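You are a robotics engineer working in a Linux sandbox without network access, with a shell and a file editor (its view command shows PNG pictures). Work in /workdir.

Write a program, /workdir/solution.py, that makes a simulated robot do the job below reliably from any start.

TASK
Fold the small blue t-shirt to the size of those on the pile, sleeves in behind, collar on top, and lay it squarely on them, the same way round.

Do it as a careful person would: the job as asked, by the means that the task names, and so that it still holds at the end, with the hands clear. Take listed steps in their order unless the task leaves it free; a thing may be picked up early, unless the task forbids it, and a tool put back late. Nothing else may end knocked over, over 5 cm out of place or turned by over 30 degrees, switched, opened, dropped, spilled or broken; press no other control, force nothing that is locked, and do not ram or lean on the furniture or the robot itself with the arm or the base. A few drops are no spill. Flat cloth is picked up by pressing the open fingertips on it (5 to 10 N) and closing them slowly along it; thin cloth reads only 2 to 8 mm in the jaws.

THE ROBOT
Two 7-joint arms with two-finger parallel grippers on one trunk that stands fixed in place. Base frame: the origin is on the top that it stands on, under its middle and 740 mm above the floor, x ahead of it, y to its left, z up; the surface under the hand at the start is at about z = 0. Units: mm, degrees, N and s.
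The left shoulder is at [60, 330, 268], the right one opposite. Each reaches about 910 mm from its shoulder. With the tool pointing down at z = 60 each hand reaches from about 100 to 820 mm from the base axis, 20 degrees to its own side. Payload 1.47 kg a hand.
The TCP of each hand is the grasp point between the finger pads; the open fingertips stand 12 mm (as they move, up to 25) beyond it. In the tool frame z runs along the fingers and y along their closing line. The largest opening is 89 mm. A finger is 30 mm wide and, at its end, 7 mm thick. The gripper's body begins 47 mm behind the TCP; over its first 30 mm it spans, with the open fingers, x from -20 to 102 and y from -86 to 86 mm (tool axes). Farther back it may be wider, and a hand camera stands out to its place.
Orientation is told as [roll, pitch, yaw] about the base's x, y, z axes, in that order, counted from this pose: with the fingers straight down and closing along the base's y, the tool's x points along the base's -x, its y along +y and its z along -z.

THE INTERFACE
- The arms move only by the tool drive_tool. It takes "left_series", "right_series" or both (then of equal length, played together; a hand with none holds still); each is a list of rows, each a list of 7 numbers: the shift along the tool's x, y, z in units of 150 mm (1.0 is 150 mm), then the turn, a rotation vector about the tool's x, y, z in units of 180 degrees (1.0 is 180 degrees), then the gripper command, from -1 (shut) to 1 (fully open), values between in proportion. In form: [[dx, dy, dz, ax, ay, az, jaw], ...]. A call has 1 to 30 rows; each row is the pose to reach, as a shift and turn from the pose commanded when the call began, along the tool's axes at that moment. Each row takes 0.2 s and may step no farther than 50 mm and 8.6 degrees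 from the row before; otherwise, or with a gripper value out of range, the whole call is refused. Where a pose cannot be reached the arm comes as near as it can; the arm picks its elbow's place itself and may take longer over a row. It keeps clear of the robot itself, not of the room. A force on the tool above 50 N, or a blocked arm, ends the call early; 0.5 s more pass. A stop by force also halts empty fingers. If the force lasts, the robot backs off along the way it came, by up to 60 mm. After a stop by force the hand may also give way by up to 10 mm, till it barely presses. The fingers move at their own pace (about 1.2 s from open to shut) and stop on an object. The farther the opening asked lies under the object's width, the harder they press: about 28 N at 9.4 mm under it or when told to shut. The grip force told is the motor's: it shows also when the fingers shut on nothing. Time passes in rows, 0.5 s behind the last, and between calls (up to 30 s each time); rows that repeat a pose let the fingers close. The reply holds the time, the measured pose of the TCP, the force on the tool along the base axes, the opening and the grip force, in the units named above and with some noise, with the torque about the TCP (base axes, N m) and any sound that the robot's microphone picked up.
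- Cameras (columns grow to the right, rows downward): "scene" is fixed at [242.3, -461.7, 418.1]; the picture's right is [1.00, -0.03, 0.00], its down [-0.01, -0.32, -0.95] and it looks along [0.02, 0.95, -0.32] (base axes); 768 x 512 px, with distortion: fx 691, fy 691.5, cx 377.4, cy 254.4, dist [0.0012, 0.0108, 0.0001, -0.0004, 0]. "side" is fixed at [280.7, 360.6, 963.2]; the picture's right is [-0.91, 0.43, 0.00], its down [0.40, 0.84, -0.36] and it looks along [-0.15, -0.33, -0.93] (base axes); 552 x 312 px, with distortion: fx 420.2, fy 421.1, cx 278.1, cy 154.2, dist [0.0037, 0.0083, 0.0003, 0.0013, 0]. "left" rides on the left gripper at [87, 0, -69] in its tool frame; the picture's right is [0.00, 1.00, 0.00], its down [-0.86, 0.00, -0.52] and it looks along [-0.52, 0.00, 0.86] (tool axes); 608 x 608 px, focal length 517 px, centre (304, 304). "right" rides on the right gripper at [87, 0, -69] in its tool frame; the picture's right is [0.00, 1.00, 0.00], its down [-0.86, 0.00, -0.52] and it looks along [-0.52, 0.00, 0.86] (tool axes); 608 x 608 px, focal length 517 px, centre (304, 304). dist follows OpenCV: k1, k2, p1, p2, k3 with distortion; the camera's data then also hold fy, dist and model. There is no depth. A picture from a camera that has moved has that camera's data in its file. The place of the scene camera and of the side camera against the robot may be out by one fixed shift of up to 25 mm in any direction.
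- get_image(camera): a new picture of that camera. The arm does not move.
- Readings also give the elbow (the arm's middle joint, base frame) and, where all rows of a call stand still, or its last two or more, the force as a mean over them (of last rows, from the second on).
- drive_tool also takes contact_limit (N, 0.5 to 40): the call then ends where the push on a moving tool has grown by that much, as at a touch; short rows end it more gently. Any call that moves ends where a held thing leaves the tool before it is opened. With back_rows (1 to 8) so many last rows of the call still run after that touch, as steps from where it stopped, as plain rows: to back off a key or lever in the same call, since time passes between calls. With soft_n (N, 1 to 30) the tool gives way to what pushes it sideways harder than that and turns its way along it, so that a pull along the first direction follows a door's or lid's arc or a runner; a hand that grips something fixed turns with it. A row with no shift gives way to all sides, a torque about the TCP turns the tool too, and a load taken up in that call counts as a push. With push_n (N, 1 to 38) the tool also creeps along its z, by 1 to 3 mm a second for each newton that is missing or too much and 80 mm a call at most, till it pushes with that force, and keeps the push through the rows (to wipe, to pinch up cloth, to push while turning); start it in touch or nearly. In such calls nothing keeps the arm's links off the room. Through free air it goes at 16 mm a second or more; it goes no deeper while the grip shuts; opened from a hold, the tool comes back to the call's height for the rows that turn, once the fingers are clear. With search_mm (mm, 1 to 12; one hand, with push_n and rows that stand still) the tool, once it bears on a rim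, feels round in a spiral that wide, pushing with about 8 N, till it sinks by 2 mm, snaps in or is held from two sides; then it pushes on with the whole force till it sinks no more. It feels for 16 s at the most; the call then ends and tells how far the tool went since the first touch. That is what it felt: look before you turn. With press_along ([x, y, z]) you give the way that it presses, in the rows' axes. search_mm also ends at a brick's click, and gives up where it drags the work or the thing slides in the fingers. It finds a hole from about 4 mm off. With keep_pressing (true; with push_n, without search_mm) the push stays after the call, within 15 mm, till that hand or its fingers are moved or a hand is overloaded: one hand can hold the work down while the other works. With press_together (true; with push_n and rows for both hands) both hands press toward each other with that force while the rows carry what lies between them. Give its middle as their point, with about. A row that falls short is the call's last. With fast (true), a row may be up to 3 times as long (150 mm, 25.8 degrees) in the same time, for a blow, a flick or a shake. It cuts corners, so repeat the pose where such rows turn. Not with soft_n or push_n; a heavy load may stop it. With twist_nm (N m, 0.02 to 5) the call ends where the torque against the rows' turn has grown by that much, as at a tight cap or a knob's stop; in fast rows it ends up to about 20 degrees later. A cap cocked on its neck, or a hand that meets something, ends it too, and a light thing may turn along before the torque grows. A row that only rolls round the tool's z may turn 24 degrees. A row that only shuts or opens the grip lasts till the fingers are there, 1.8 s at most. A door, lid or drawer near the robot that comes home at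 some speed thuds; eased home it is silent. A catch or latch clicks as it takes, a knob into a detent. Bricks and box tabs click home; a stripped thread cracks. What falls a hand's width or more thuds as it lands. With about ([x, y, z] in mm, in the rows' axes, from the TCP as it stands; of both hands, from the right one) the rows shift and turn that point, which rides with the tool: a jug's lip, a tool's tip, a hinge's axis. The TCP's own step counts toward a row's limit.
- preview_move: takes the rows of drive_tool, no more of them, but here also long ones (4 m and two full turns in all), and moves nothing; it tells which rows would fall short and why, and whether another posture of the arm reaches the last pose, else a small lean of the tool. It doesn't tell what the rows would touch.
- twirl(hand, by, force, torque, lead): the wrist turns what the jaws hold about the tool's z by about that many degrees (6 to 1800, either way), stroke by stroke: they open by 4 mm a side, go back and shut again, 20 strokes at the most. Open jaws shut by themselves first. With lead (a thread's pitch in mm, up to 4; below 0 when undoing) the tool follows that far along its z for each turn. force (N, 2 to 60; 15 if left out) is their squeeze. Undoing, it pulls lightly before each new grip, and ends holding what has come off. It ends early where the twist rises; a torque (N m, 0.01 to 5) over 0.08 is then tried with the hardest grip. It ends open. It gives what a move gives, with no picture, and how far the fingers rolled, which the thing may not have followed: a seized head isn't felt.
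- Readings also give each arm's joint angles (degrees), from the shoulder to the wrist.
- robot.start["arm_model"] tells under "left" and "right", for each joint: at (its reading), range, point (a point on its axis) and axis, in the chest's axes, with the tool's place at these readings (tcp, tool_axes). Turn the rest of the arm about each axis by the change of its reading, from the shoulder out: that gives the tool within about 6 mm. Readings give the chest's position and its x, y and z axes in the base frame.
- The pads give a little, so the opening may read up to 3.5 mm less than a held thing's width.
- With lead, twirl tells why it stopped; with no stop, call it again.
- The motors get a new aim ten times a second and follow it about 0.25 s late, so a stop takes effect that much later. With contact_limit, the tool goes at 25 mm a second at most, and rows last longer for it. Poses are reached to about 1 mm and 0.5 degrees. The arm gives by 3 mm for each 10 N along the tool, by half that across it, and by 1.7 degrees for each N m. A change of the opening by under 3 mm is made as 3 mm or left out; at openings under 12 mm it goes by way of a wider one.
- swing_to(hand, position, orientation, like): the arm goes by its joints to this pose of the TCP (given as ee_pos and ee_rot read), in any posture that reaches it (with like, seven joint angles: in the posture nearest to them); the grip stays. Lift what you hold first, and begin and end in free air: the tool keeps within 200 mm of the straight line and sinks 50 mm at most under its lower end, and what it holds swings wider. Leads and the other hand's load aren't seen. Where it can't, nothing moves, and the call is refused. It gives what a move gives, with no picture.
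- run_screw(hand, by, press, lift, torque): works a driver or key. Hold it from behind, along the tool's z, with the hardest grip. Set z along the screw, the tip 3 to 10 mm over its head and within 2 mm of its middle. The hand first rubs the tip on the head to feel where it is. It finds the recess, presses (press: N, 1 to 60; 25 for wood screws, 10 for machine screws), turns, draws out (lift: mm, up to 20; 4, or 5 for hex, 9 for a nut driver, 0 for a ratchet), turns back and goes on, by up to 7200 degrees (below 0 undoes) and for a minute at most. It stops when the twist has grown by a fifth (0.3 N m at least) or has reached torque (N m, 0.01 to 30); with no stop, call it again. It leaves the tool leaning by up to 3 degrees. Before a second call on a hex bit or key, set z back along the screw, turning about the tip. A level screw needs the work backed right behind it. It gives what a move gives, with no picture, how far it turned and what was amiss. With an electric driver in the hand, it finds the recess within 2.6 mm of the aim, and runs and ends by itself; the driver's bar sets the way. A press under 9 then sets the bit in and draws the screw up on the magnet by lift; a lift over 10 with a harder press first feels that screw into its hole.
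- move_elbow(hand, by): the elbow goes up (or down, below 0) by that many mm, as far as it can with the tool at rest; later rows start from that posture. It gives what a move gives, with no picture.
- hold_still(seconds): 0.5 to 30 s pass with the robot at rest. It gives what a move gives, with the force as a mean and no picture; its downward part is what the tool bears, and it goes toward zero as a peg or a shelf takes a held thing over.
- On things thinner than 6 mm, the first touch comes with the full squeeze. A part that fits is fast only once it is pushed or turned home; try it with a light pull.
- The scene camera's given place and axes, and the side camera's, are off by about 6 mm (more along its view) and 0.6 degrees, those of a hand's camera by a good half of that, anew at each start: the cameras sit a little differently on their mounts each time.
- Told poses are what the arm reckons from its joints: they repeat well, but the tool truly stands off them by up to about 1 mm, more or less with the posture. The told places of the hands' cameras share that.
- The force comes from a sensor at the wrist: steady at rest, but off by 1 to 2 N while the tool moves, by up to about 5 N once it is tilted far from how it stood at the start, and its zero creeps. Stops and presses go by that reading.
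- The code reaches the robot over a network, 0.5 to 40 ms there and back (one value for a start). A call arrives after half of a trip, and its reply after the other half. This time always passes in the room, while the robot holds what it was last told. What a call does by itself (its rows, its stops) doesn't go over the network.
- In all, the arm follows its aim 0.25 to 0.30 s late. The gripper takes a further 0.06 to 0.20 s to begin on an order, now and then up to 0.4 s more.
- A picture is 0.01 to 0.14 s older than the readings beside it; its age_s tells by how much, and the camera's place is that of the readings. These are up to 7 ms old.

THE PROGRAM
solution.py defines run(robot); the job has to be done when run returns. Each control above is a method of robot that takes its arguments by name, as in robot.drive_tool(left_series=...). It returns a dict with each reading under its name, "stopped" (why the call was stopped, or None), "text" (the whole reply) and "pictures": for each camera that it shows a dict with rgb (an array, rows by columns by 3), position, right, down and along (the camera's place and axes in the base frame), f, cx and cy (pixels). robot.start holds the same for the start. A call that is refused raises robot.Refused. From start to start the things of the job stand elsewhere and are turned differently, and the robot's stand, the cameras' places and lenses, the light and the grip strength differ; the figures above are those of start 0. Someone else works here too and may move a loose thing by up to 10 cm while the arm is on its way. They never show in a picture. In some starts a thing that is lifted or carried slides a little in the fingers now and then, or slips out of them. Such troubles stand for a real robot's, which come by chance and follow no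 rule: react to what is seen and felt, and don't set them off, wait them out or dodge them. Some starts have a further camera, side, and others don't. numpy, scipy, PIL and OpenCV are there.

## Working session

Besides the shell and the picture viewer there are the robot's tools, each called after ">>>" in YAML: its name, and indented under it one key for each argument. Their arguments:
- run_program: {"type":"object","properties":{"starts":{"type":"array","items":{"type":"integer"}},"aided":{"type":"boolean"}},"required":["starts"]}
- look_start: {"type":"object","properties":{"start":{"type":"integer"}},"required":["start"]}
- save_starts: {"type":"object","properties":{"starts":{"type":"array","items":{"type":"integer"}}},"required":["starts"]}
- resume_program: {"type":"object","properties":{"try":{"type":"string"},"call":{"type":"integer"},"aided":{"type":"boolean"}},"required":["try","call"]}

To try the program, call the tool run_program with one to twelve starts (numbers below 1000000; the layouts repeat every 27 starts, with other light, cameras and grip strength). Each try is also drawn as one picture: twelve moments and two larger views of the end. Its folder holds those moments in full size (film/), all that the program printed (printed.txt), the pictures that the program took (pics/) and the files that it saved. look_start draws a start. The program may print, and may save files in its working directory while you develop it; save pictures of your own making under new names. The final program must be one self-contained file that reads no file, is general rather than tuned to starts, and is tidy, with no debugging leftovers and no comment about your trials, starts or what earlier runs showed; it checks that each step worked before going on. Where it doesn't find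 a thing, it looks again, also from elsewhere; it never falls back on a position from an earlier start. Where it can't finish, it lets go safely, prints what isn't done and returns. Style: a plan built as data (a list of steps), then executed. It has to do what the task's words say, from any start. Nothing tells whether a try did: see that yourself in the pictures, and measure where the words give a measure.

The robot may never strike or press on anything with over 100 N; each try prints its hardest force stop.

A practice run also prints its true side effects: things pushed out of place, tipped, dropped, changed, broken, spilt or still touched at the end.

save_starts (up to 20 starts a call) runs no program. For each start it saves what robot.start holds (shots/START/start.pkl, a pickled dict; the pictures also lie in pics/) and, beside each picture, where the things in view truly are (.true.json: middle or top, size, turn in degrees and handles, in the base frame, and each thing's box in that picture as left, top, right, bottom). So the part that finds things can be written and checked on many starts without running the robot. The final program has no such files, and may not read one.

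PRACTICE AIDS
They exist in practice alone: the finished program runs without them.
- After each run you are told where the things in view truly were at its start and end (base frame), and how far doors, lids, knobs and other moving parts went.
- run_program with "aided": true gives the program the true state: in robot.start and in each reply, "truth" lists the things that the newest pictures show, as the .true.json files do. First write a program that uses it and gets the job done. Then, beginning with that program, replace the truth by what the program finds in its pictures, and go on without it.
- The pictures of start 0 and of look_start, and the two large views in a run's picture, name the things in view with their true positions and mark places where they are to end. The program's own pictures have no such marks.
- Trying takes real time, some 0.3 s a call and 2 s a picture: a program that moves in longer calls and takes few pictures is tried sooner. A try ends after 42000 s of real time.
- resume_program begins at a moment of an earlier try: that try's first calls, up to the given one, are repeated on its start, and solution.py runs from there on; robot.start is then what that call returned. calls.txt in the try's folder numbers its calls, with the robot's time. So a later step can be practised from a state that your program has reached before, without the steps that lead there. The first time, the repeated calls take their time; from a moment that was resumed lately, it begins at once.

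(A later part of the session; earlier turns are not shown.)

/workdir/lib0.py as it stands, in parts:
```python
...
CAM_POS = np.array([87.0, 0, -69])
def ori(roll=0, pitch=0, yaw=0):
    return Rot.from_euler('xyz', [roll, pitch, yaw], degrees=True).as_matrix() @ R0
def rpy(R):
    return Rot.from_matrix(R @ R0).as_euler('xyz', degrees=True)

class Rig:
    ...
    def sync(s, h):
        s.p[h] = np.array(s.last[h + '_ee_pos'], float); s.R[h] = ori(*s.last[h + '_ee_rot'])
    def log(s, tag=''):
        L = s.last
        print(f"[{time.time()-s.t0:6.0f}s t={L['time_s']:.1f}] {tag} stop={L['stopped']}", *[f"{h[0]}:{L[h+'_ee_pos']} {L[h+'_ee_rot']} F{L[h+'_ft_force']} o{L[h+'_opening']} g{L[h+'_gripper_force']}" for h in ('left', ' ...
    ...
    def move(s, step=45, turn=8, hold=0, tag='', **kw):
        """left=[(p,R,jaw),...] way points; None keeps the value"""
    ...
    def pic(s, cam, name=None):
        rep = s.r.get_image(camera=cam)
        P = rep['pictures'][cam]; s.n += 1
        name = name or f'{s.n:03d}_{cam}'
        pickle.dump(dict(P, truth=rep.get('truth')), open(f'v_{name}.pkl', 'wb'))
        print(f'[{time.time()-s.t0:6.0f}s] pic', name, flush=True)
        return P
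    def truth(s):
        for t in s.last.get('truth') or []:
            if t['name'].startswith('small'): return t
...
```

View /workdir/runs/004_start24/film.png

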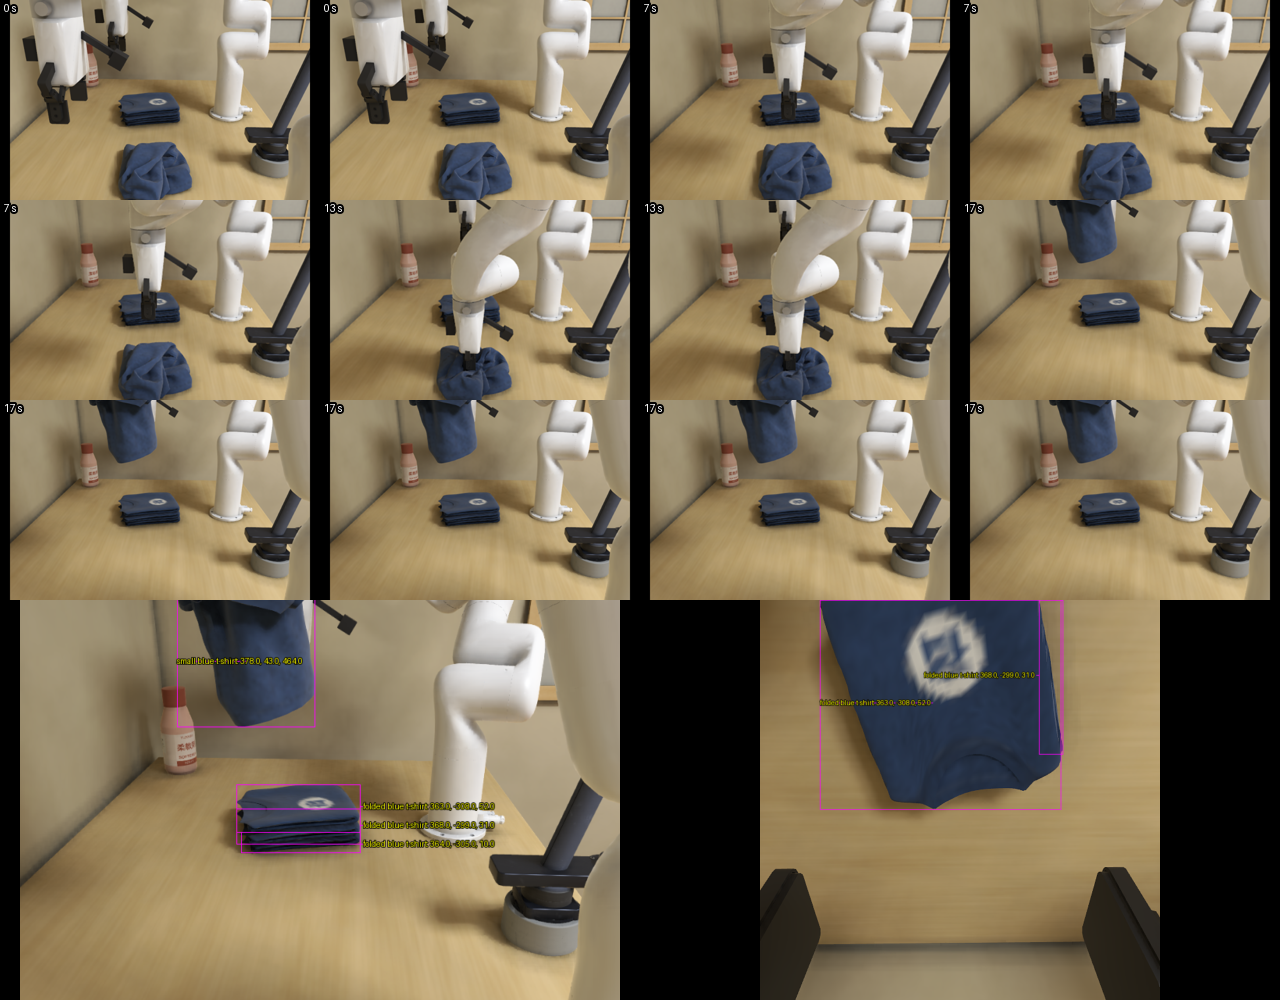

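View /workdir/runs/004_start24/pics/002_right.png

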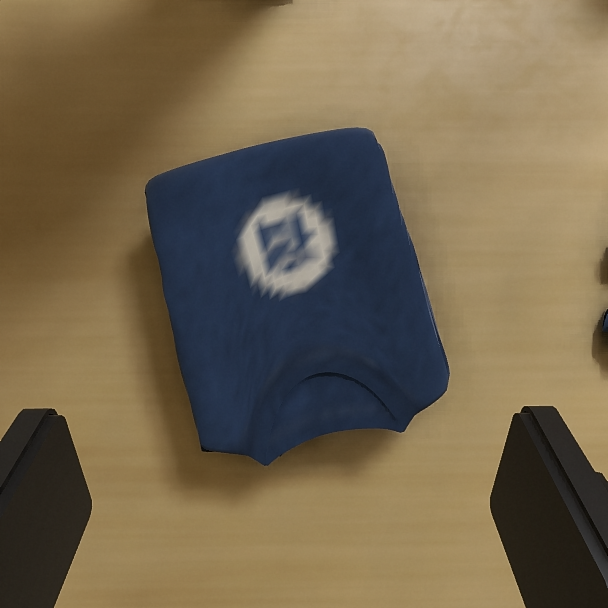

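View /workdir/runs/004_start24/pics/003_left.png

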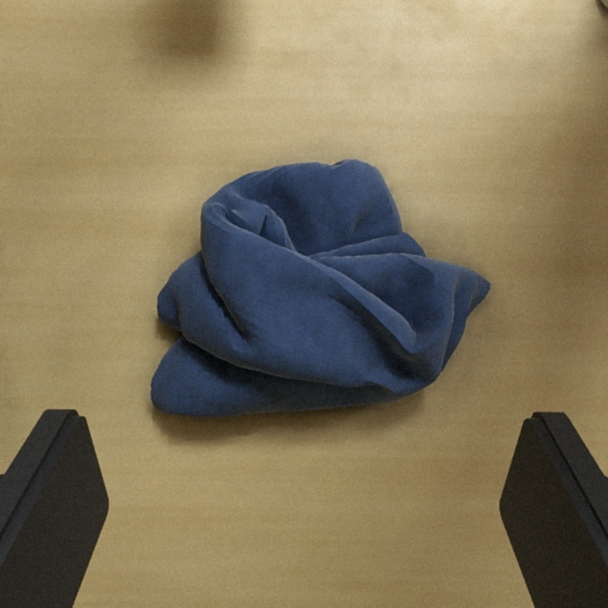

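View /workdir/runs/004_start24/pics/006_left.png

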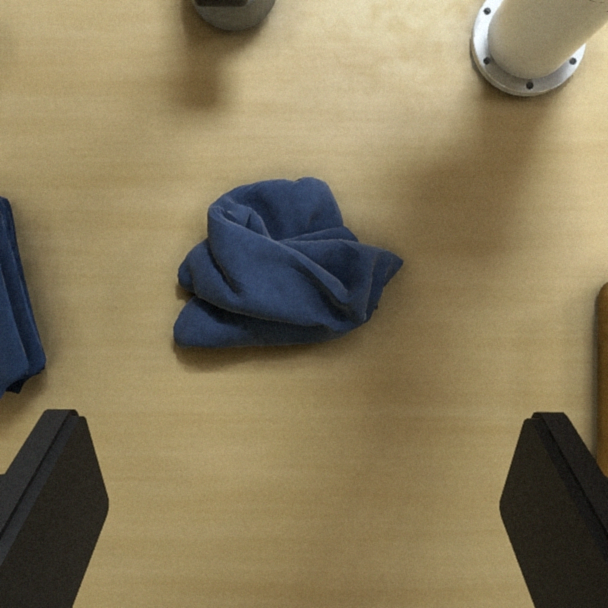

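```bash
cd /workdir; sed -n 1,60p runs/004_start24/printed.txt | cut -c1-300 | sed -n 20,40p; python3 -c "
import pickle,numpy as np
for i in (24,0,5):
    s=pickle.load(open(f'shots/{i}/start.pkl','rb'))
    for h in ('left','right'):
        m=s['arm_model'][h]; print(i,h,m['at'],m['range'],m['axis'][0],m['axis'][-1])
import mujoco; print(mujoco.__version__)
"
python3 - <<'EOF'
import pickle
for n in ('005_left','006_scene','007_left'):
    P=pickle.load(open(f'/workdir/runs/004_start24/v_{n}.pkl','rb'))
    print(P['truth'][0] if P['truth'] else None)
EOF
```

```text
left joints allow a turn about the tool's z of: [20.0, -360.0]
right joints allow a turn about the tool's z of: [360.0, -90.0]
chest position: [-0.1, -0.0, 268.0]
chest axes: [[1.0, -0.0001, 0.0], [0.0001, 1.0, 0.0], [0.0, 0.0, 1.0]]
dict_keys(['stopped', 'text', 'time_s', 'left_ee_pos', 'left_ee_rot', 'left_ft_force', 'left_torque', 'left_opening', 'left_gripper_force', 'left_joint angles', 'left_elbow', 'right_ee_pos', 'right_ee_rot', 'right_ft_force', 'right_torque', 'right_opening', 'right_gripper_force', 'right_joint angles
[     4s] pic 001_right
[     5s] pic 002_left
[     9s t=3.5] look stop=None l:[397.3, 81.6, 482.2] [-0.1, 31.0, -0.1] F[0.1, 0.4, 0.3] o88.8 g0.0 r:[401.9, -308.5, 480.7] [0.0, 31.0, -0.2] F[0.4, 0.2, 0.3] o88.8 g0.0
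[     9s] pic 003_right
[    10s] pic 004_left
[    15s t=6.6] above stop=None l:[324.4, 50.0, 199.8] [0.1, 0.2, -0.1] F[0.2, 0.1, 0.3] o53.6 g0.0 r:[362.3, -307.3, 299.7] [0.2, 0.0, 0.1] F[0.2, -0.5, 0.2] o88.8 g0.2
[    20s t=7.7] above stop=None l:[325.3, 50.1, 90.0] [0.0, 0.2, -0.1] F[-0.1, 0.1, 0.5] o53.6 g0.0 r:[362.6, -307.3, 299.9] [0.2, 0.0, 0.1] F[0.3, -0.5, 0.2] o88.8 g0.1
[    67s t=10.7] down stop=stopped in row 7 (left hand): the force on the tool changed by as much as was asked; the commanded pose now lies on the row's line, as far along as the tool got l:[325.4, 49.4, 41.7] [0.0, 0.1, -0.1] F[-0.6, 0.2, 3.7] o53.6 g0.1 r:[362.6, -307.3, 299.9] [0.2, 0.1, 0.1] F[0
[    68s] pic 005_left
[   141s t=13.5] shut stop=None l:[326.0, 48.8, 43.1] [-0.1, 0.1, 0.0] F[0.3, 0.1, 6.2] o7.6 g17.8 r:[362.5, -307.3, 299.9] [0.2, 0.1, 0.1] F[0.3, -0.3, 0.2] o88.8 g0.1
time_s: 13.5
left_ee_pos: [326.0, 48.8, 43.1]
left_ee_rot: [-0.1, 0.1, 0.0]
left_ft_force: [0.3, 0.1, 6.2]
left_mean force: [0.05, 0.54, 5.73]
left_torque: [0.01, 0.0, 0.0]
24 left [78.79, -22.39, -53.4, 123.39, -18.82, 71.35, -146.24] [[-175.0, 175.0], [-116.0, 118.0], [-175.0, 175.0], [-3.0, 181.0], [-175.0, 175.0], [-95.0, 178.0], [-175.0, 175.0]] [0.0, 0.0, -1.0] [-0.0004, 0.0003, 1.0]
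24 right [83.12, -21.14, -50.58, 120.45, -16.9, 74.08, -140.77] [[-175.0, 175.0], [-116.0, 118.0], [-175.0, 175.0], [-3.0, 181.0], [-175.0, 175.0], [-95.0, 178.0], [-175.0, 175.0]] [0.0, 0.0, 1.0] [-0.0001, -0.0013, -1.0]
0 left [-38.78, -23.28, 6.24, 119.19, 2.51, 84.04, 146.66] [[-175.0, 175.0], [-116.0, 118.0], [-175.0, 175.0], [-3.0, 181.0], [-175.0, 175.0], [-95.0, 178.0], [-175.0, 175.0]] [0.0, 0.0, -1.0] [0.0006, 0.0011, 1.0]
0 right [36.72, 13.54, 6.66, 80.81, -1.56, 85.71, -136.67] [[-175.0, 175.0], [-116.0, 118.0], [-175.0, 175.0], [-3.0, 181.0], [-175.0, 175.0], [-95.0, 178.0], [-175.0, 175.0]] [0.0, 0.0, 1.0] [0.0004, 0.0003, -1.0]
5 left [-43.77, -18.66, 16.48, 126.1, 5.47, 71.94, 150.19] [[-175.0, 175.0], [-116.0, 118.0], [-175.0, 175.0], [-3.0, 181.0], [-175.0, 175.0], [-95.0, 178.0], [-175.0, 175.0]] [0.0, 0.0, -1.0] [0.0003, 0.0, 1.0]
5 right [26.95, 22.08, 13.86, 83.0, -5.34, 75.56, -138.84] [[-175.0, 175.0], [-116.0, 118.0], [-175.0, 175.0], [-3.0, 181.0], [-175.0, 175.0], [-95.0, 178.0], [-175.0, 175.0]] [0.0, 0.0, 1.0] [0.0002, 0.0, -1.0]
3.10.0
{'name': 'small blue t-shirt', 'centre': [327.0, 49.0, 16.0], 'corners': [[416.0, -61.0, 9.0], [362.0, 166.0, 2.0], [224.0, 103.0, 4.0], [251.0, -11.0, 27.0]], 'top_z': 52.0, 'own_corners': [[346.0, 43.0, 1.0], [318.0, 104.0, 1.0], [303.0, 142.0, 6.0], [379.0, -34.0, 1.0]], 'lies_open': 0.25, 'neck': [343.0, 166.0, 2.0]}
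{'name': 'small blue t-shirt', 'centre': [378.0, 43.0, 464.0], 'corners': [[453.0, -19.0, 438.0], [418.0, 122.0, 462.0], [330.0, 108.0, 469.0], [315.0, -21.0, 334.0]], 'top_z': 570.0, 'own_corners': [[384.0, 9.0, 303.0], [395.0, 48.0, 303.0], [331.0, 71.0, 432.0], [452.0, 12.0, 424.0]], 'lies_open': 0.14, 'neck': [382.0, 119.0, 436.0]}
{'name': 'small blue t-shirt', 'centre': [378.0, 43.0, 464.0], 'corners': [[453.0, -20.0, 439.0], [418.0, 122.0, 462.0], [329.0, 108.0, 469.0], [314.0, -21.0, 334.0]], 'top_z': 570.0, 'own_corners': [[384.0, 9.0, 303.0], [395.0, 48.0, 303.0], [331.0, 70.0, 432.0], [452.0, 11.0, 424.0]], 'lies_open': 0.14, 'neck': [382.0, 119.0, 436.0]}
```

View /workdir/runs/004_start24/pics/016_left.png

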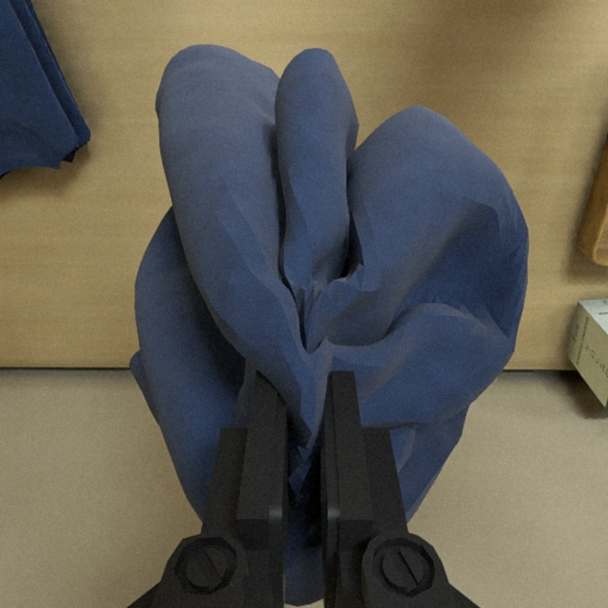

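```bash
cd /workdir; cat > kin.py <<'EOF'
class Kin:
    def __init__(s, model, chest):
        s.at = np.array(model['at'], float); s.lim = np.array(model['range'], float)
        s.pt = np.array(model['point'], float) + chest
        s.ax = np.array(model['axis'], float); s.ax /= np.linalg.norm(s.ax, axis=1)[:, None]
        s.tcp = np.array(model['tcp'], float) + chest
        s.R = np.array(model['tool_axes'], float).T
        s.K = np.array([[[0, -a[2], a[1]], [a[2], 0, -a[0]], [-a[1], a[0], 0]] for a in s.ax]); s.K2 = s.K @ s.K
    def fk(s, q):
        a = np.radians(q - s.at)
        Rs = np.eye(3) + np.sin(a)[:, None, None] * s.K + (1 - np.cos(a))[:, None, None] * s.K2
        R = np.eye(3); t = np.zeros(3); pts = np.empty((7, 3)); axs = np.empty((7, 3))
        for i in range(7):
            pts[i] = R @ s.pt[i] + t; axs[i] = R @ s.ax[i]
            R = R @ Rs[i]; t = pts[i] - R @ s.pt[i]
        return R @ s.tcp + t, R @ s.R, pts, axs
    def ik(s, p, R, q, n=40, rest=0.0):
        q = np.array(q, float)
        for _ in range(n):
            p0, Rc, pts, axs = s.fk(q)
            e = np.r_[p - p0, 250 * cv2.Rodrigues(R @ Rc.T)[0].ravel()]
            err = np.linalg.norm(e)
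            if err < 0.3 and not rest: break
            J = np.vstack([np.cross(axs, p0 - pts).T, 250 * axs.T])
            Ji = J.T @ np.linalg.inv(J @ J.T + 200 * np.eye(6))
            dq = Ji @ e
            if rest:
                u = (q - s.lim.mean(1)) / (s.lim[:, 1] - s.lim[:, 0]) * 2
                d = -rest * (u ** 5 + np.array([0, 0, 1, 0, 0, 0, 0]) * u)
                dq += d - Ji @ (J @ d)
            dq *= min(1, 0.35 / (np.abs(dq).max() + 1e-9))
            q = np.clip(q + np.degrees(dq), s.lim[:, 0] + 2, s.lim[:, 1] - 2)
        return q, err
def side_ori(heading, tilt, flip=False):
    """fingers tilted from straight down toward heading; camera under the hand, or above with flip"""
    return ori(0, -tilt, heading) @ (np.diag([-1.0, -1, 1]) if flip else np.eye(3))
EOF
cat > tmp/k1.py <<'EOF'
exec(open('/workdir/lib0.py').read()); exec(open('/workdir/kin.py').read())
np.set_printoptions(precision=0,suppress=True,linewidth=150)
s=pickle.load(open('/workdir/shots/24/start.pkl','rb'))
K={h:Kin(s['arm_model'][h],np.array(s['chest position'])) for h in ('left','right')}
print(K['left'].fk(np.array([39.5, 21.6, 6.0, 23.3, -2.9, 135.2, -137.1]))[:2])
def best(h,p,R):
    k=K[h]; out=[]
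    az=np.degrees(np.arctan2(p[1]-k.pt[0][1],p[0]-k.pt[0][0]))*k.ax[0][2]
    for q7 in (-120,0,120):
      for q5 in (-60,60):
        q,e=k.ik(np.array(p,float),R,[az,-10,0,110,q5,80,q7],60,0.3)
        out.append((round(e)+np.abs(q[[2,4,6]]).max()/1000,q))
    return min(out,key=lambda a:a[0])
for flip in (False,True):
  for hd in (-90,-45):
    for t in (45,60,90):
        for z in (120,250,450,650,750,850):
            e,q=best('left',[380,50,z],side_ori(hd,t,flip))
            print(flip,hd,t,z,round(e),q,K['left'].fk(q)[2][3],K['left'].fk(q)[2][5])
EOF
python3 tmp/k1.py
```

```text
(array([372.,  50., 572.]), array([[-1.,  0., -0.],
       [ 0.,  1., -0.],
       [ 0., -0., -1.]]))
False -90 45 120 0 [ 32.  -3.  -4. 149.  78.  39.  52.] [ 91. 315. 564.] [320. 192. 327.]
False -90 45 250 0 [ 24. -21.   1. 145.  57.  50.  79.] [  8. 352. 560.] [305. 214. 435.]
False -90 45 450 0 [ 16. -26.   3. 119.  45.  75. 102.] [-21. 350. 554.] [305. 235. 614.]
False -90 45 650 0 [ 13. -10.   3.  71.  44.  99. 121.] [ 61. 327. 566.] [315. 252. 797.]
False -90 45 750 29 [ 35.  13. -49.  29.  76. 123. 133.] [164. 305. 546.] [320. 286. 860.]
False -90 45 850 86 [  53.   20. -113.   30.  128.  126.  140.] [148. 294. 550.] [272. 293. 879.]
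False -90 60 120 0 [112. -42. -89. 152.  64.  17.  45.] [183. 490. 487.] [326. 237. 290.]
False -90 60 250 0 [ 26. -19.  -7. 148.  74.  56.  61.] [ 19. 356. 562.] [314. 245. 406.]
False -90 60 450 0 [ 15. -29.   0. 128.  61.  73.  90.] [-34. 355. 549.] [304. 264. 574.]
False -90 60 650 0 [  7. -18.   3.  89.  59.  91. 112.] [ 17. 332. 563.] [309. 278. 749.]
False -90 60 750 0 [  8.  -3.   2.  55.  61. 101. 127.] [ 98. 323. 563.] [319. 287. 834.]
False -90 60 850 49 [ 31.  18. -75.  25. 120. 119. 144.] [175. 320. 543.] [320. 319. 862.]
False -90 90 120 0 [  6.  24.   0. 145.  96.  89.  11.] [224. 313. 516.] [365. 297. 195.]
False -90 90 250 0 [ 96. -47. -83. 152.  75.  43.  35.] [133. 535. 471.] [336. 297. 313.]
False -90 90 450 0 [ 30. -30. -17. 142.  88.  73.  65.] [-20. 394. 548.] [311. 297. 482.]
False -90 90 650 0 [ 15. -28.  -5. 115.  87.  79.  93.] [-28. 359. 551.] [304. 297. 646.]
False -90 90 750 0 [ 15. -22.  -4.  96.  85.  80. 106.] [  4. 349. 560.] [307. 297. 729.]
False -90 90 850 0 [ 11.  -9.  -3.  68.  85.  83. 122.] [ 66. 332. 566.] [315. 297. 810.]
False -45 45 120 0 [ 112.  -33.  -84.  152. -135.   17.  -78.] [165. 454. 518.] [317. 218. 306.]
False -45 45 250 0 [   2.  -20.   19.  141. -121.  -26.  -70.] [  6. 315. 560.] [320. 211. 443.]
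False -45 45 450 0 [-25. -58.  35. 131.  62.  68. 133.] [-132.  205.  459.] [191. 160. 588.]
False -45 45 650 0 [-58. -47.  31.  85.  69. 102. 141.] [-16. 160. 501.] [193. 169. 783.]
False -45 45 750 1 [  5.  -6.  26.  48.  12.  93. 173.] [ 73. 306. 564.] [212. 205. 871.]
False -45 45 850 62 [  4.  10.  58.  21. -19.  99. 173.] [135. 280. 552.] [219. 231. 889.]
False -45 60 120 0 [-21.  37.  61. 169.   8. -68. 145.] [259. 357. 488.] [176. 192. 190.]
False -45 60 250 0 [ 99. -35. -41. 168.  49. -36. 125.] [116. 461. 530.] [170. 173. 336.]
False -45 60 450 0 [ -2. -55.  30. 144.  66.  40. 129.] [-154.  297.  472.] [170. 176. 532.]
False -45 60 650 0 [-39. -52.  27. 104.  70.  80. 137.] [-82. 182. 484.] [172. 184. 725.]
False -45 60 750 0 [-53. -40.  29.  77.  72.  91. 146.] [-12. 193. 523.] [176. 193. 819.]
False -45 60 850 14 [ 57.   3. -23.  27.  10.  89. 173.] [112. 288. 558.] [195. 224. 893.]
False -45 90 120 0 [114. 105. -53. 158.  39. -93. -88.] [-16.  62. 162.] [259. 278. 122.]
False -45 90 250 0 [-32.  53.  72. 170. -10. -91. 129.] [295. 416. 430.] [164. 183. 202.]
False -45 90 450 0 [100. -50. -33. 163.  40. -50. 123.] [123. 519. 489.] [160. 179. 409.]
False -45 90 650 0 [  10.  -34.    3.  115. -103.  -34.  -73.] [-60. 348. 540.] [257. 276. 672.]
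False -45 90 750 0 [ -5. -45.  23. 111.  73.  34. 130.] [-109.  293.  510.] [164. 183. 702.]
False -45 90 850 0 [-28. -38.  27.  86.  73.  51. 140.] [-55. 243. 528.] [171. 190. 792.]
True -90 45 120 0 [ 111.  -31.  -81.  153.   42.   14. -105.] [159. 446. 523.] [306. 211. 309.]
True -90 45 250 0 [ 90. -44. -60. 149.   2.  30. -61.] [105. 515. 497.] [313. 250. 399.]
True -90 45 450 0 [ 82. -40. -40. 122.   8.  58. -51.] [ 70. 493. 517.] [321. 258. 591.]
True -90 45 650 0 [ 92. -21. -48.  74.  16.  89. -44.] [102. 402. 554.] [327. 263. 786.]
True -90 45 750 20 [153. -25. -74.  34. -11. 106. -26.] [180. 335. 540.] [329. 276. 853.]
True -90 45 850 86 [  16.   22. -105.    9.  161.  121.  -28.] [169. 351. 544.] [296. 293. 866.]
True -90 60 120 0 [ 111.  -56.  -92.  156.   29.    7. -109.] [195. 539. 432.] [308. 251. 265.]
True -90 60 250 0 [  73.  -31.  -48.  151.   57.   37. -110.] [ 62. 457. 537.] [308. 251. 396.]
True -90 60 450 0 [ 90. -56. -47. 133.   4.  44. -50.] [100. 552. 462.] [321. 288. 531.]
True -90 60 650 0 [102. -42. -44.  93.   5.  67. -37.] [129. 487. 511.] [334. 294. 721.]
True -90 60 750 0 [127. -34. -53.  59.  -4.  84. -28.] [176. 414. 529.] [344. 297. 815.]
True -90 60 850 44 [164. -23. -85.  21.  -3.  97. -25.] [179. 309. 540.] [317. 298. 863.]
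True -90 90 120 0 [ 104.  -88. -111.  152.   22.   17. -131.] [177. 604. 258.] [323. 297. 170.]
True -90 90 250 0 [  98.  -78.  -85.  157.   40.   18. -122.] [153. 605. 334.] [316. 297. 291.]
True -90 90 450 0 [ 90. -64. -52. 146.  51.  27. -97.] [ 99. 580. 425.] [305. 297. 460.]
True -90 90 650 0 [ 84. -48. -38. 118.  49.  41. -73.] [ 72. 521. 496.] [307. 297. 628.]
True -90 90 750 0 [114. -56. -41. 101.   3.  38. -36.] [181. 519. 464.] [336. 297. 688.]
True -90 90 850 0 [121. -40. -46.  73.   8.  52. -33.] [176. 449. 515.] [339. 297. 786.]
True -45 45 120 0 [ 34.   0.   1. 168. -12. -34.   3.] [104. 299. 561.] [222. 215. 241.]
True -45 45 250 0 [ 47. -31.  -7. 164.   2.   3.  -7.] [-10. 414. 545.] [212. 204. 371.]
True -45 45 450 0 [ 45. -41.  -4. 136.   0.  40.  -4.] [-44. 440. 524.] [215. 208. 571.]
True -45 45 650 0 [ 43. -26.  -2.  90.   2.  70.  -4.] [  3. 386. 555.] [215. 207. 771.]
True -45 45 750 0 [43. -5. -4. 47.  4. 93. -4.] [ 81. 315. 565.] [215. 208. 871.]
True -45 45 850 61 [  2.   7.  54.  26. -11.  98.   3.] [124. 286. 555.] [211. 218. 889.]
True -45 60 120 0 [ 31.  19.   6. 169.  -7. -68.  -3.] [183. 251. 527.] [199. 225. 178.]
True -45 60 250 0 [ 69. -28. -23. 172.  18. -28. -23.] [ 47. 425. 550.] [183. 204. 313.]
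True -45 60 450 0 [ 48. -47.  -7. 149.  -4.  18.  -1.] [-54. 468. 506.] [201. 227. 507.]
True -45 60 650 0 [ 47. -37.  -4. 110.  -0.  47.  -3.] [-28. 430. 534.] [199. 225. 708.]
True -45 60 750 0 [ 44. -24.  -3.  81.   3.  63.  -4.] [ 10. 383. 557.] [198. 224. 808.]
True -45 60 850 11 [18.  2. 22. 28.  4. 88. -3.] [112. 293. 559.] [198. 228. 893.]
True -45 90 120 0 [-70.  81.  60. 162. 138.  50. 114.] [201. 591. 290.] [255. 274. 150.]
True -45 90 250 0 [ 90. -50. -67. 169. 169.  46. 142.] [110. 541. 472.] [239. 258. 310.]
True -45 90 450 0 [ 72. -41. -21. 166.  17. -40. -27.] [ 30. 485. 520.] [181. 200. 382.]
True -45 90 650 0 [ 52. -45. -11. 136. -21.  -2.  13.] [-36. 471. 512.] [218. 237. 576.]
True -45 90 750 0 [ 53. -39.  -8. 117.  -8.  12.   3.] [-20. 450. 528.] [208. 227. 674.]
True -45 90 850 0 [ 51. -29.  -6.  92.  -1.  27.  -2.] [  5. 407. 550.] [203. 222. 774.]
```

```bash
cd /workdir; cat > vis0.py <<'EOF'
def blue(rgb):
    a = cv2.GaussianBlur(rgb, (0, 0), 1.0).astype(np.float32)
    r, g, b = a[..., 0], a[..., 1], a[..., 2]
    m = ((b - r) / (b + r + 12) > 0.14) & (b > g)
    return cv2.morphologyEx(m.astype(np.uint8), cv2.MORPH_OPEN, np.ones((3, 3), np.uint8))
def rays(P, uv):
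    uv = np.asarray(uv, float)
    return (uv[..., :1] - P['cx']) / P['f'] * P['right'] + (uv[..., 1:] - P['cy']) / P.get('fy', P['f']) * P['down'] + P['along']
def project(P, X):
    d = np.asarray(X, float) - P['position']; z = d @ P['along']
    return np.stack([P['cx'] + P['f'] * (d @ P['right']) / z, P['cy'] + P.get('fy', P['f']) * (d @ P['down']) / z], -1), z
def hull_tip(pics, top, rise=22):
    xs = np.arange(-130, 131, 4.0)
    X = np.stack(np.meshgrid(top[0] + xs, top[1] + xs, np.arange(85, top[2] - 150, 4.0), indexing='ij'), -1).reshape(-1, 3)
    for P in pics:
        m = blue(P['rgb']); uv, z = project(P, X); uv = np.round(uv).astype(int)
        ok = (z > 0) & (uv >= 0).all(1) & (uv[:, 0] < m.shape[1]) & (uv[:, 1] < m.shape[0])
        X, uv = X[ok], uv[ok]; X = X[m[uv[:, 1], uv[:, 0]] > 0]
    low = X[:, 2].min()
    tip = X[X[:, 2] < low + 9].mean(0)
    sl = X[(np.abs(X[:, 2] - low - rise) < 5) & (np.linalg.norm(X[:, :2] - tip[:2], axis=1) < 45)]
    return np.r_[tip[:2], low], sl.mean(0)
M = {'left': 1, 'right': -1}
OTHER = {'left': 'right', 'right': 'left'}
def swing(g, K, h, p, R, q7=None):
    k = K[h]; az = np.degrees(np.arctan2(p[1] - k.pt[0][1], p[0] - k.pt[0][0])) * k.ax[0][2]
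    q, e = min((k.ik(np.array(p, float), R, [az, -10, 0, 110, 0, 80, a], 60, 0.3) for a in ([q7] if q7 is not None else (-100, 0, 100))), key=lambda t: t[1])
    g.last = g.r.swing_to(hand=h, position=[float(v) for v in p], orientation=[float(v) for v in rpy(R)], like=[float(v) for v in q])
    g.sync(h); g.log('swing')
def tr(g):
    t = g.truth()
    if t: print('    TRUTH', t['own_corners'], t['neck'], t['lies_open'], t['top_z'], 'q', g.last['left_joint angles'], g.last['right_joint angles'], flush=True)
def eye_pose(pos, heading, up):
    R = side_ori(heading, 58.9 + up)
    return np.array(pos, float) - R @ CAM_POS, R
EOF
cat > mk.sh <<'EOF'
#!/bin/bash
cat lib0.py kin.py vis0.py "$1" > solution.py
EOF
cat > e2.py <<'EOF'

def view_pose(h, top, dx):
    m = M[h]
    pos = np.array([top[0] + dx, top[1] + 330 * m, 230])
    hd = np.degrees(np.arctan2(top[1] - pos[1], top[0] - pos[0]))
    return eye_pose(pos, hd, 14)
def grab_low(g, h):
    o = OTHER[h]; m = M[h]; top = g.p[o]
    a = g.pic(h); tr(g)
    g.move(**{h: view_pose(h, top, -70)}, tag='view2'); b = g.pic(h); tr(g)
    tip, at = hull_tip([a, b], top); print('TIP', tip, at)
    R = side_ori(-90 * m, 65)
    g.move(**{h: [(at - R[:, 2] * 70, R), (at + R[:, 2] * 2, R)]}, step=40, tag='approach'); g.pic(h); tr(g)
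    g.move(**{h: (None, None, -1)}, tag='shut'); tr(g)
def run(robot):
    g = Rig(robot); T = robot.start['truth']
    K = {h: Kin(robot.start['arm_model'][h], np.array(robot.start['chest position'])) for h in M}
    c = np.array(T[0]['centre']); X, Y = 380, 50
    var = int(round(c[0]))
    off = {325: [0, 0], 313: [-60, -20], 321: [55, -60]}.get(var, [0, 0])
    top = np.array([X, Y, 760.])
    swing(g, K, 'right', [400, -300, 330], side_ori(90, 30), 100)
    swing(g, K, 'left', [c[0], c[1] + 50, 250], side_ori(-90, 0), 100)
    g.move(left=([c[0] + off[0], c[1] + off[1], 100], None, 0.0), right=view_pose('right', top, 110), tag='above')
    g.move(left=([c[0] + off[0], c[1] + off[1], 42 if var == 325 else 28],), step=25, tag='down')
    g.move(left=(None, None, -1), tag='shut')
    g.move(left=[(g.p['left'] + [0, 0, 150],), (top, side_ori(-90, 55))], step=48, hold=2, tag='lift')
    g.pic('scene')
    grab_low(g, 'right')
    g.move(left=([X, Y + 170, 520], side_ori(-90, 45)), right=([X, Y - 100, 560], side_ori(90, 45)), step=48, tag='swap'); tr(g)
    g.pic('scene')
    g.move(left=(None, None, 1), tag='open'); tr(g)
    g.move(left=[([X, Y + 270, 480],), view_pose('left', top, 110)], right=[([X, Y - 70, 620],), (top, side_ori(90, 55))], step=48, hold=2, tag='lift')
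    g.pic('scene')
    grab_low(g, 'left')
    g.move(left=([X + 150, Y + 200, 480], side_ori(-90, 20)), right=([X + 150, Y - 200, 480], side_ori(90, 20)), step=48, tag='spread'); tr(g)
    g.pic('scene')
    g.move(left=([X + 150, Y + 300, 480],), right=([X + 150, Y - 300, 480],), step=10, contact_limit=2.5, tag='stretch'); tr(g)
    g.pic('scene')
    if 'side' in robot.start['pictures']: g.pic('side')
EOF
./mk.sh e2.py
```

```text
(no output)
```

>>> run_program:
  starts: [24,12,18]
  aided: true

```text
start 24: the program crashed; ended at 22 s after 10 calls; force stops 0; side effects: wear tee is still touched; picture: runs/005_start24/film.png
truly, at the start (base frame, mm): small blue t-shirt middle [325.0, 50.0, 26.0], its own corners (two of the hem, then the upper outer ends) [[342.0, 40.0, 1.0], [318.0, 103.0, 1.0], [303.0, 142.0, 5.0], [378.0, -34.0, 1.0]], the middle of its top edge [344.0, 163.0, 1.0], 24% lying open; folded blue t-shirt middle [363.0, -308.0, 52.0], turned -77.0 degrees; folded blue t-shirt middle [368.0, -299.0, 31.0], turned -76.0 degrees; folded blue t-shirt middle [364.0, -305.0, 10.0], turned -79.0 degrees; clothes basket middle [454.0, 510.0, 25.0], turned -90.0 degrees; washing powder box middle [699.0, 520.0, 65.0], turned -85.0 degrees
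truly, at the end (base frame, mm): small blue t-shirt middle [387.0, 7.0, 665.0], its own corners (two of the hem, then the upper outer ends) [[376.0, -48.0, 559.0], [398.0, -14.0, 546.0], [351.0, 19.0, 543.0], [431.0, -38.0, 659.0]], the middle of its top edge [390.0, 91.0, 599.0], 14% lying open; folded blue t-shirt middle [363.0, -308.0, 52.0], turned -77.0 degrees; folded blue t-shirt middle [368.0, -299.0, 31.0], turned -76.0 degrees; folded blue t-shirt middle [364.0, -305.0, 10.0], turned -79.0 degrees
7, -299.7, 329.7] [0.0, -30.2, 90.0] F[0.1, 0.1, 0.1] o88.8 g0.1
[    19s t=11.0] swing stop=None l:[324.9, 100.4, 249.6] [0.1, 0.0, -90.1] F[0.0, 0.2, 0.6] o88.8 g0.0 r:[399.8, -299.6, 329.7] [-0.1, -30.2, 90.1] F[0.1, 0.1, 0.1] o88.8 g0.1
[    24s t=12.8] above stop=None l:[324.9, 49.5, 100.3] [0.0, 0.0, -90.1] F[0.0, 0.1, 0.4] o44.4 g0.1 r:[461.4, -193.5, 293.2] [0.0, -72.5, 108.4] F[-0.2, 0.5, 0.3] o88.8 g0.1
[    43s t=14.0] down stop=None l:[325.4, 48.9, 44.1] [0.1, -0.1, -90.1] F[-0.3, 0.5, 4.4] o44.8 g0.3 r:[461.3, -193.6, 292.8] [0.3, -72.5, 108.0] F[-0.2, 0.4, 0.2] o88.8 g0.0
[    96s t=15.9] shut stop=None l:[325.5, 49.4, 44.0] [0.4, -0.3, -90.0] F[0.5, -0.5, 3.7] o7.2 g18.7 r:[461.3, -193.6, 292.7] [0.3, -72.5, 108.0] F[-0.2, 0.5, 0.3] o88.8 g0.0
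[   174s t=20.4] lift stop=None l:[380.8, 49.7, 759.6] [-0.4, -54.9, -89.7] F[0.0, 0.0, -0.6] o6.8 g19.0 r:[461.3, -193.6, 292.7] [0.3, -72.5, 108.0] F[-0.2, 0.5, 0.1] o88.8 g0.0
[   176s] pic 001_scene
[   179s] pic 002_right
    TRUTH [[376.0, -49.0, 559.0], [397.0, -15.0, 546.0], [350.0, 17.0, 543.0], [430.0, -38.0, 659.0]] [389.0, 91.0, 599.0] 0.14 782.0 q [15.7, 14.3, -13.7, 24.4, 67.6, 113.2, 138.1] [-7.6, 9.8, -4.8, 114.8, 58.0, 103.7, 46.5]
[   203s t=21.9] view2 stop=None l:[380.5, 49.7, 759.6] [-0.4, -54.8, -89.7] F[-0.1, -0.1, -0.5] o6.8 g18.4 r:[329.3, -190.6, 292.0] [0.5, -72.8, 77.3] F[-0.4, 0.2, 0.1] o88.8 g0.0
[   204s] pic 003_right
    TRUTH [[376.0, -48.0, 559.0], [398.0, -14.0, 546.0], [351.0, 19.0, 543.0], [431.0, -38.0, 659.0]] [390.0, 91.0, 599.0] 0.14 782.0 q [15.3, 14.8, -13.5, 23.5, 67.9, 113.5, 138.5] [-14.5, -42.8, -6.3, 164.6, 68.1, 84.5, 58.4]
Traceback (most recent call last):
  File "solution.py", line 175, in run
    grab_low(g, 'right')
    ~~~~~~~~^^^^^^^^^^^^
  File "solution.py", line 157, in grab_low
    tip, at = hull_tip([a, b], top); print('TIP', tip, at)
              ~~~~~~~~^^^^^^^^^^^^^
  File "solution.py", line 130, in hull_tip
    low = X[:, 2].min()
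ValueError: zero-size array to reduction operation minimum which has no identity

start 12: the program crashed; ended at 22 s after 10 calls; force stops 0; side effects: wear tee is still touched; picture: runs/005_start12/film.png
truly, at the start (base frame, mm): small blue t-shirt middle [313.0, -3.0, 26.0], its own corners (two of the hem, then the upper outer ends) [[331.0, -7.0, 1.0], [289.0, 45.0, 1.0], [262.0, 77.0, 5.0], [389.0, -65.0, 1.0]], the middle of its top edge [295.0, 111.0, 1.0], 24% lying open; folded blue t-shirt middle [290.0, -360.0, 52.0], turned -77.0 degrees; folded blue t-shirt middle [296.0, -350.0, 31.0], turned -76.0 degrees; folded blue t-shirt middle [292.0, -356.0, 10.0], turned -79.0 degrees; clothes basket middle [404.0, 460.0, 25.0], turned -90.0 degrees
truly, at the end (base frame, mm): small blue t-shirt middle [389.0, 6.0, 613.0], its own corners (two of the hem, then the upper outer ends) [[348.0, 20.0, 615.0], [377.0, 83.0, 635.0], [345.0, 14.0, 493.0], [401.0, -82.0, 465.0]], the middle of its top edge [360.0, 71.0, 486.0], 13% lying open; folded blue t-shirt middle [290.0, -360.0, 52.0], turned -77.0 degrees; folded blue t-shirt middle [296.0, -350.0, 31.0], turned -76.0 degrees; folded blue t-shirt middle [292.0, -356.0, 10.0], turned -79.0 degrees
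0.2, -30.0, 89.8] F[-0.4, -0.9, -0.5] o88.8 g0.1
[    20s t=11.0] swing stop=None l:[312.6, 46.9, 250.0] [0.2, 0.1, -90.0] F[-0.2, 0.0, 0.0] o88.8 g0.1 r:[399.7, -300.0, 330.3] [0.2, -29.9, 89.9] F[-0.5, -0.8, -0.5] o88.8 g0.1
[    24s t=12.8] above stop=None l:[252.1, -24.2, 100.3] [-0.2, -0.1, -90.1] F[0.0, 0.3, -0.2] o44.1 g0.1 r:[461.4, -193.0, 292.4] [-0.7, -73.0, 109.2] F[-1.4, -1.4, -0.2] o88.8 g0.2
[    37s t=13.9] down stop=None l:[252.7, -24.3, 29.5] [-0.1, -0.1, -90.0] F[0.8, 0.9, 4.3] o44.1 g0.2 r:[461.0, -193.4, 292.4] [-0.6, -72.9, 108.9] F[-1.5, -1.7, -0.4] o88.8 g0.1
[    84s t=15.9] shut stop=None l:[252.5, -24.7, 31.2] [0.3, -0.1, -90.3] F[-0.2, -0.2, 7.4] o5.1 g27.7 r:[461.0, -193.4, 292.4] [-0.6, -72.9, 108.9] F[-1.4, -1.7, -0.4] o88.8 g0.0
[   155s t=20.4] lift stop=None l:[382.5, 51.1, 759.4] [-0.5, -55.2, -89.7] F[0.4, 0.2, 0.3] o5.1 g27.8 r:[461.2, -193.5, 292.1] [-0.6, -72.9, 108.8] F[-1.5, -1.7, -0.3] o88.8 g0.1
[   157s] pic 001_scene
[   160s] pic 002_right
    TRUTH [[348.0, 22.0, 615.0], [376.0, 81.0, 634.0], [344.0, 14.0, 493.0], [397.0, -84.0, 466.0]] [360.0, 70.0, 486.0] 0.14 779.0 q [19.8, 12.8, -20.4, 27.5, 69.8, 113.2, 136.4] [-6.8, 10.0, -5.8, 114.9, 58.4, 104.0, 46.0]
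[   180s t=21.8] view2 stop=None l:[382.4, 51.3, 759.4] [-0.5, -55.2, -89.7] F[0.5, 0.1, 0.3] o5.1 g27.9 r:[329.6, -191.1, 291.7] [-0.2, -72.8, 78.1] F[0.0, -1.3, -1.5] o88.8 g0.0
[   182s] pic 003_right
    TRUTH [[348.0, 20.0, 615.0], [377.0, 83.0, 635.0], [346.0, 14.0, 493.0], [401.0, -82.0, 465.0]] [361.0, 71.0, 486.0] 0.13 779.0 q [19.9, 12.7, -20.4, 27.7, 69.7, 113.2, 136.4] [-13.8, -42.8, -6.9, 164.6, 67.8, 84.1, 58.3]
Traceback (most recent call last):
  File "solution.py", line 175, in run
    grab_low(g, 'right')
    ~~~~~~~~^^^^^^^^^^^^
  File "solution.py", line 157, in grab_low
    tip, at = hull_tip([a, b], top); print('TIP', tip, at)
              ~~~~~~~~^^^^^^^^^^^^^
  File "solution.py", line 130, in hull_tip
    low = X[:, 2].min()
ValueError: zero-size array to reduction operation minimum which has no identity

start 18: the program crashed; ended at 23 s after 10 calls; force stops 0; side effects: wear tee is still touched; picture: runs/005_start18/film.png
truly, at the start (base frame, mm): small blue t-shirt middle [321.0, 2.0, 26.0], its own corners (two of the hem, then the upper outer ends) [[340.0, 3.0, 1.0], [286.0, 42.0, 1.0], [251.0, 66.0, 5.0], [411.0, -38.0, 1.0]], the middle of its top edge [274.0, 107.0, 1.0], 24% lying open; folded blue t-shirt middle [290.0, -366.0, 52.0], turned -65.0 degrees; folded blue t-shirt middle [292.0, -364.0, 31.0], turned -64.0 degrees; folded blue t-shirt middle [290.0, -371.0, 10.0], turned -66.0 degrees; clothes basket middle [454.0, 510.0, 25.0], turned -90.0 degrees
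truly, at the end (base frame, mm): small blue t-shirt middle [376.0, 38.0, 598.0], its own corners (two of the hem, then the upper outer ends) [[383.0, -37.0, 629.0], [299.0, 6.0, 453.0], [377.0, 33.0, 378.0], [422.0, -5.0, 675.0]], the middle of its top edge [390.0, 106.0, 521.0], 13% lying open; folded blue t-shirt middle [290.0, -366.0, 52.0], turned -65.0 degrees; folded blue t-shirt middle [292.0, -364.0, 31.0], turned -64.0 degrees; folded blue t-shirt middle [290.0, -371.0, 10.0], turned -66.0 degrees
1, 0.0] o88.9 g0.0
[    41s t=15.1] down stop=None l:[376.3, -58.7, 30.9] [-0.2, -0.1, -90.0] F[-0.9, 0.5, 6.7] o44.5 g1.2 r:[461.0, -192.8, 292.8] [-1.1, -72.6, 109.3] F[-1.3, -0.1, 0.0] o88.9 g0.2
[    89s t=17.3] shut stop=None l:[376.5, -58.9, 30.4] [0.0, 0.1, -90.1] F[-1.1, -0.1, 4.4] o6.2 g13.8 r:[461.1, -192.8, 292.7] [-1.1, -72.6, 109.3] F[-1.3, 0.1, -0.1] o88.9 g0.0
[   162s t=21.7] lift stop=None l:[381.8, 50.5, 759.4] [-0.1, -54.9, -89.8] F[0.3, -0.1, -0.5] o6.2 g13.7 r:[461.1, -192.8, 292.7] [-1.1, -72.6, 109.3] F[-1.3, 0.0, 0.0] o88.9 g0.0
[   164s] pic 001_scene
[   167s] pic 002_right
    TRUTH [[383.0, -38.0, 630.0], [300.0, 5.0, 452.0], [378.0, 32.0, 378.0], [422.0, -5.0, 675.0]] [390.0, 105.0, 521.0] 0.13 778.0 q [13.7, 12.7, -8.2, 26.9, 63.6, 111.8, 137.3] [-7.1, 9.7, -5.3, 115.1, 58.3, 103.6, 46.0]
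[   189s t=23.1] view2 stop=None l:[381.8, 50.5, 759.4] [-0.2, -54.9, -89.8] F[0.1, -0.1, -0.5] o6.2 g13.8 r:[329.4, -189.9, 291.6] [-0.6, -73.1, 78.4] F[-0.7, -0.3, 0.1] o88.9 g0.1
[   191s] pic 003_right
    TRUTH [[383.0, -37.0, 629.0], [299.0, 6.0, 453.0], [376.0, 33.0, 378.0], [422.0, -5.0, 675.0]] [390.0, 106.0, 521.0] 0.13 778.0 q [13.6, 12.9, -8.1, 26.6, 63.7, 111.9, 137.4] [-14.0, -42.8, -6.7, 164.9, 68.3, 84.2, 58.0]
solution.py:133: RuntimeWarning: Mean of empty slice.
  return np.r_[tip[:2], low], sl.mean(0)
  ret = um.true_divide(
TIP [354. -72. 397.] [nan nan nan]
Traceback (most recent call last):
  File "solution.py", line 175, in run
    grab_low(g, 'right')
    ~~~~~~~~^^^^^^^^^^^^
  File "solution.py", line 159, in grab_low
    g.move(**{h: [(at - R[:, 2] * 70, R), (at + R[:, 2] * 2, R)]}, step=40, tag='approach'); g.pic(h); tr(g)
    ~~~~~~^^^^^^^^^^^^^^^^^^^^^^^^^^^^^^^^^^^^^^^^^^^^^^^^^^^^^^^^^^^^^^^^^^^^^^^^^^^^^^^^^
  File "solution.py", line 53, in move
    n = max(n, int(np.ceil(np.linalg.norm(nxt[h][0] - cur[h][0]) / step)), int(np.ceil(np.degrees(Rot.from_matrix(cur[h][1].T @ nxt[h][1]).magnitude()) / turn)))
               ~~~^^^^^^^^^^^^^^^^^^^^^^^^^^^^^^^^^^^^^^^^^^^^^^^^^^^^^^^
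ValueError: cannot convert float NaN to integer
```

```bash
cd /workdir; ls runs
```

```text
003_start24
004_start24
005_start12
005_start18
005_start24
```

```bash
cd /workdir; cat > sheet.py <<'EOF'
import sys,glob,pickle,cv2,numpy as np,os
def load(f):
    if f.endswith('.pkl'): return pickle.load(open(f,'rb'))['rgb']
    return cv2.imread(f)[...,::-1]
def sheet(files,out,cols,W=384,labels=None):
    ims=[]
    for i,f in enumerate(files):
        im=load(f) if isinstance(f,str) else f
        if im is None: ims.append(np.zeros((W,W,3),np.uint8)); continue
        s=W/max(im.shape[:2]); im=cv2.resize(np.ascontiguousarray(im),None,fx=s,fy=s,interpolation=cv2.INTER_AREA)
        c=np.zeros((W,W,3),np.uint8); c[:im.shape[0],:im.shape[1]]=im[:W,:W]
        lab=labels[i] if labels else (f.split('/')[-2].split('start')[-1]+' '+os.path.basename(f)[2:-4] if isinstance(f,str) else '')
        cv2.putText(c,lab,(3,14),0,0.5,(255,0,0),1); ims.append(c)
    while len(ims)%cols: ims.append(ims[0]*0)
    cv2.imwrite(out,np.vstack([np.hstack(ims[i:i+cols]) for i in range(0,len(ims),cols)])[...,::-1])
if __name__=='__main__':
    fs=[f for a in sys.argv[3:] for f in sorted(glob.glob(a))]
    sheet(fs,'/workdir/tmp/s.png',int(sys.argv[1]),int(sys.argv[2]))
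EOF
python3 sheet.py 3 400 'runs/005_*/v_*.pkl'; head -3 runs/005_start24/printed.txt
```

```text
[     9s t=5.0] swing stop=None l:[451.8, 204.2, 264.2] [0.0, 0.0, 0.0] F[0.0, 0.0, 0.1] o88.8 g0.0 r:[399.7, -299.7, 329.7] [0.0, -30.2, 90.0] F[0.1, 0.1, 0.1] o88.8 g0.1
[    19s t=11.0] swing stop=None l:[324.9, 100.4, 249.6] [0.1, 0.0, -90.1] F[0.0, 0.2, 0.6] o88.8 g0.0 r:[399.8, -299.6, 329.7] [-0.1, -30.2, 90.1] F[0.1, 0.1, 0.1] o88.8 g0.1
[    24s t=12.8] above stop=None l:[324.9, 49.5, 100.3] [0.0, 0.0, -90.1] F[0.0, 0.1, 0.4] o44.4 g0.1 r:[461.4, -193.5, 293.2] [0.0, -72.5, 108.4] F[-0.2, 0.5, 0.3] o88.8 g0.1
```

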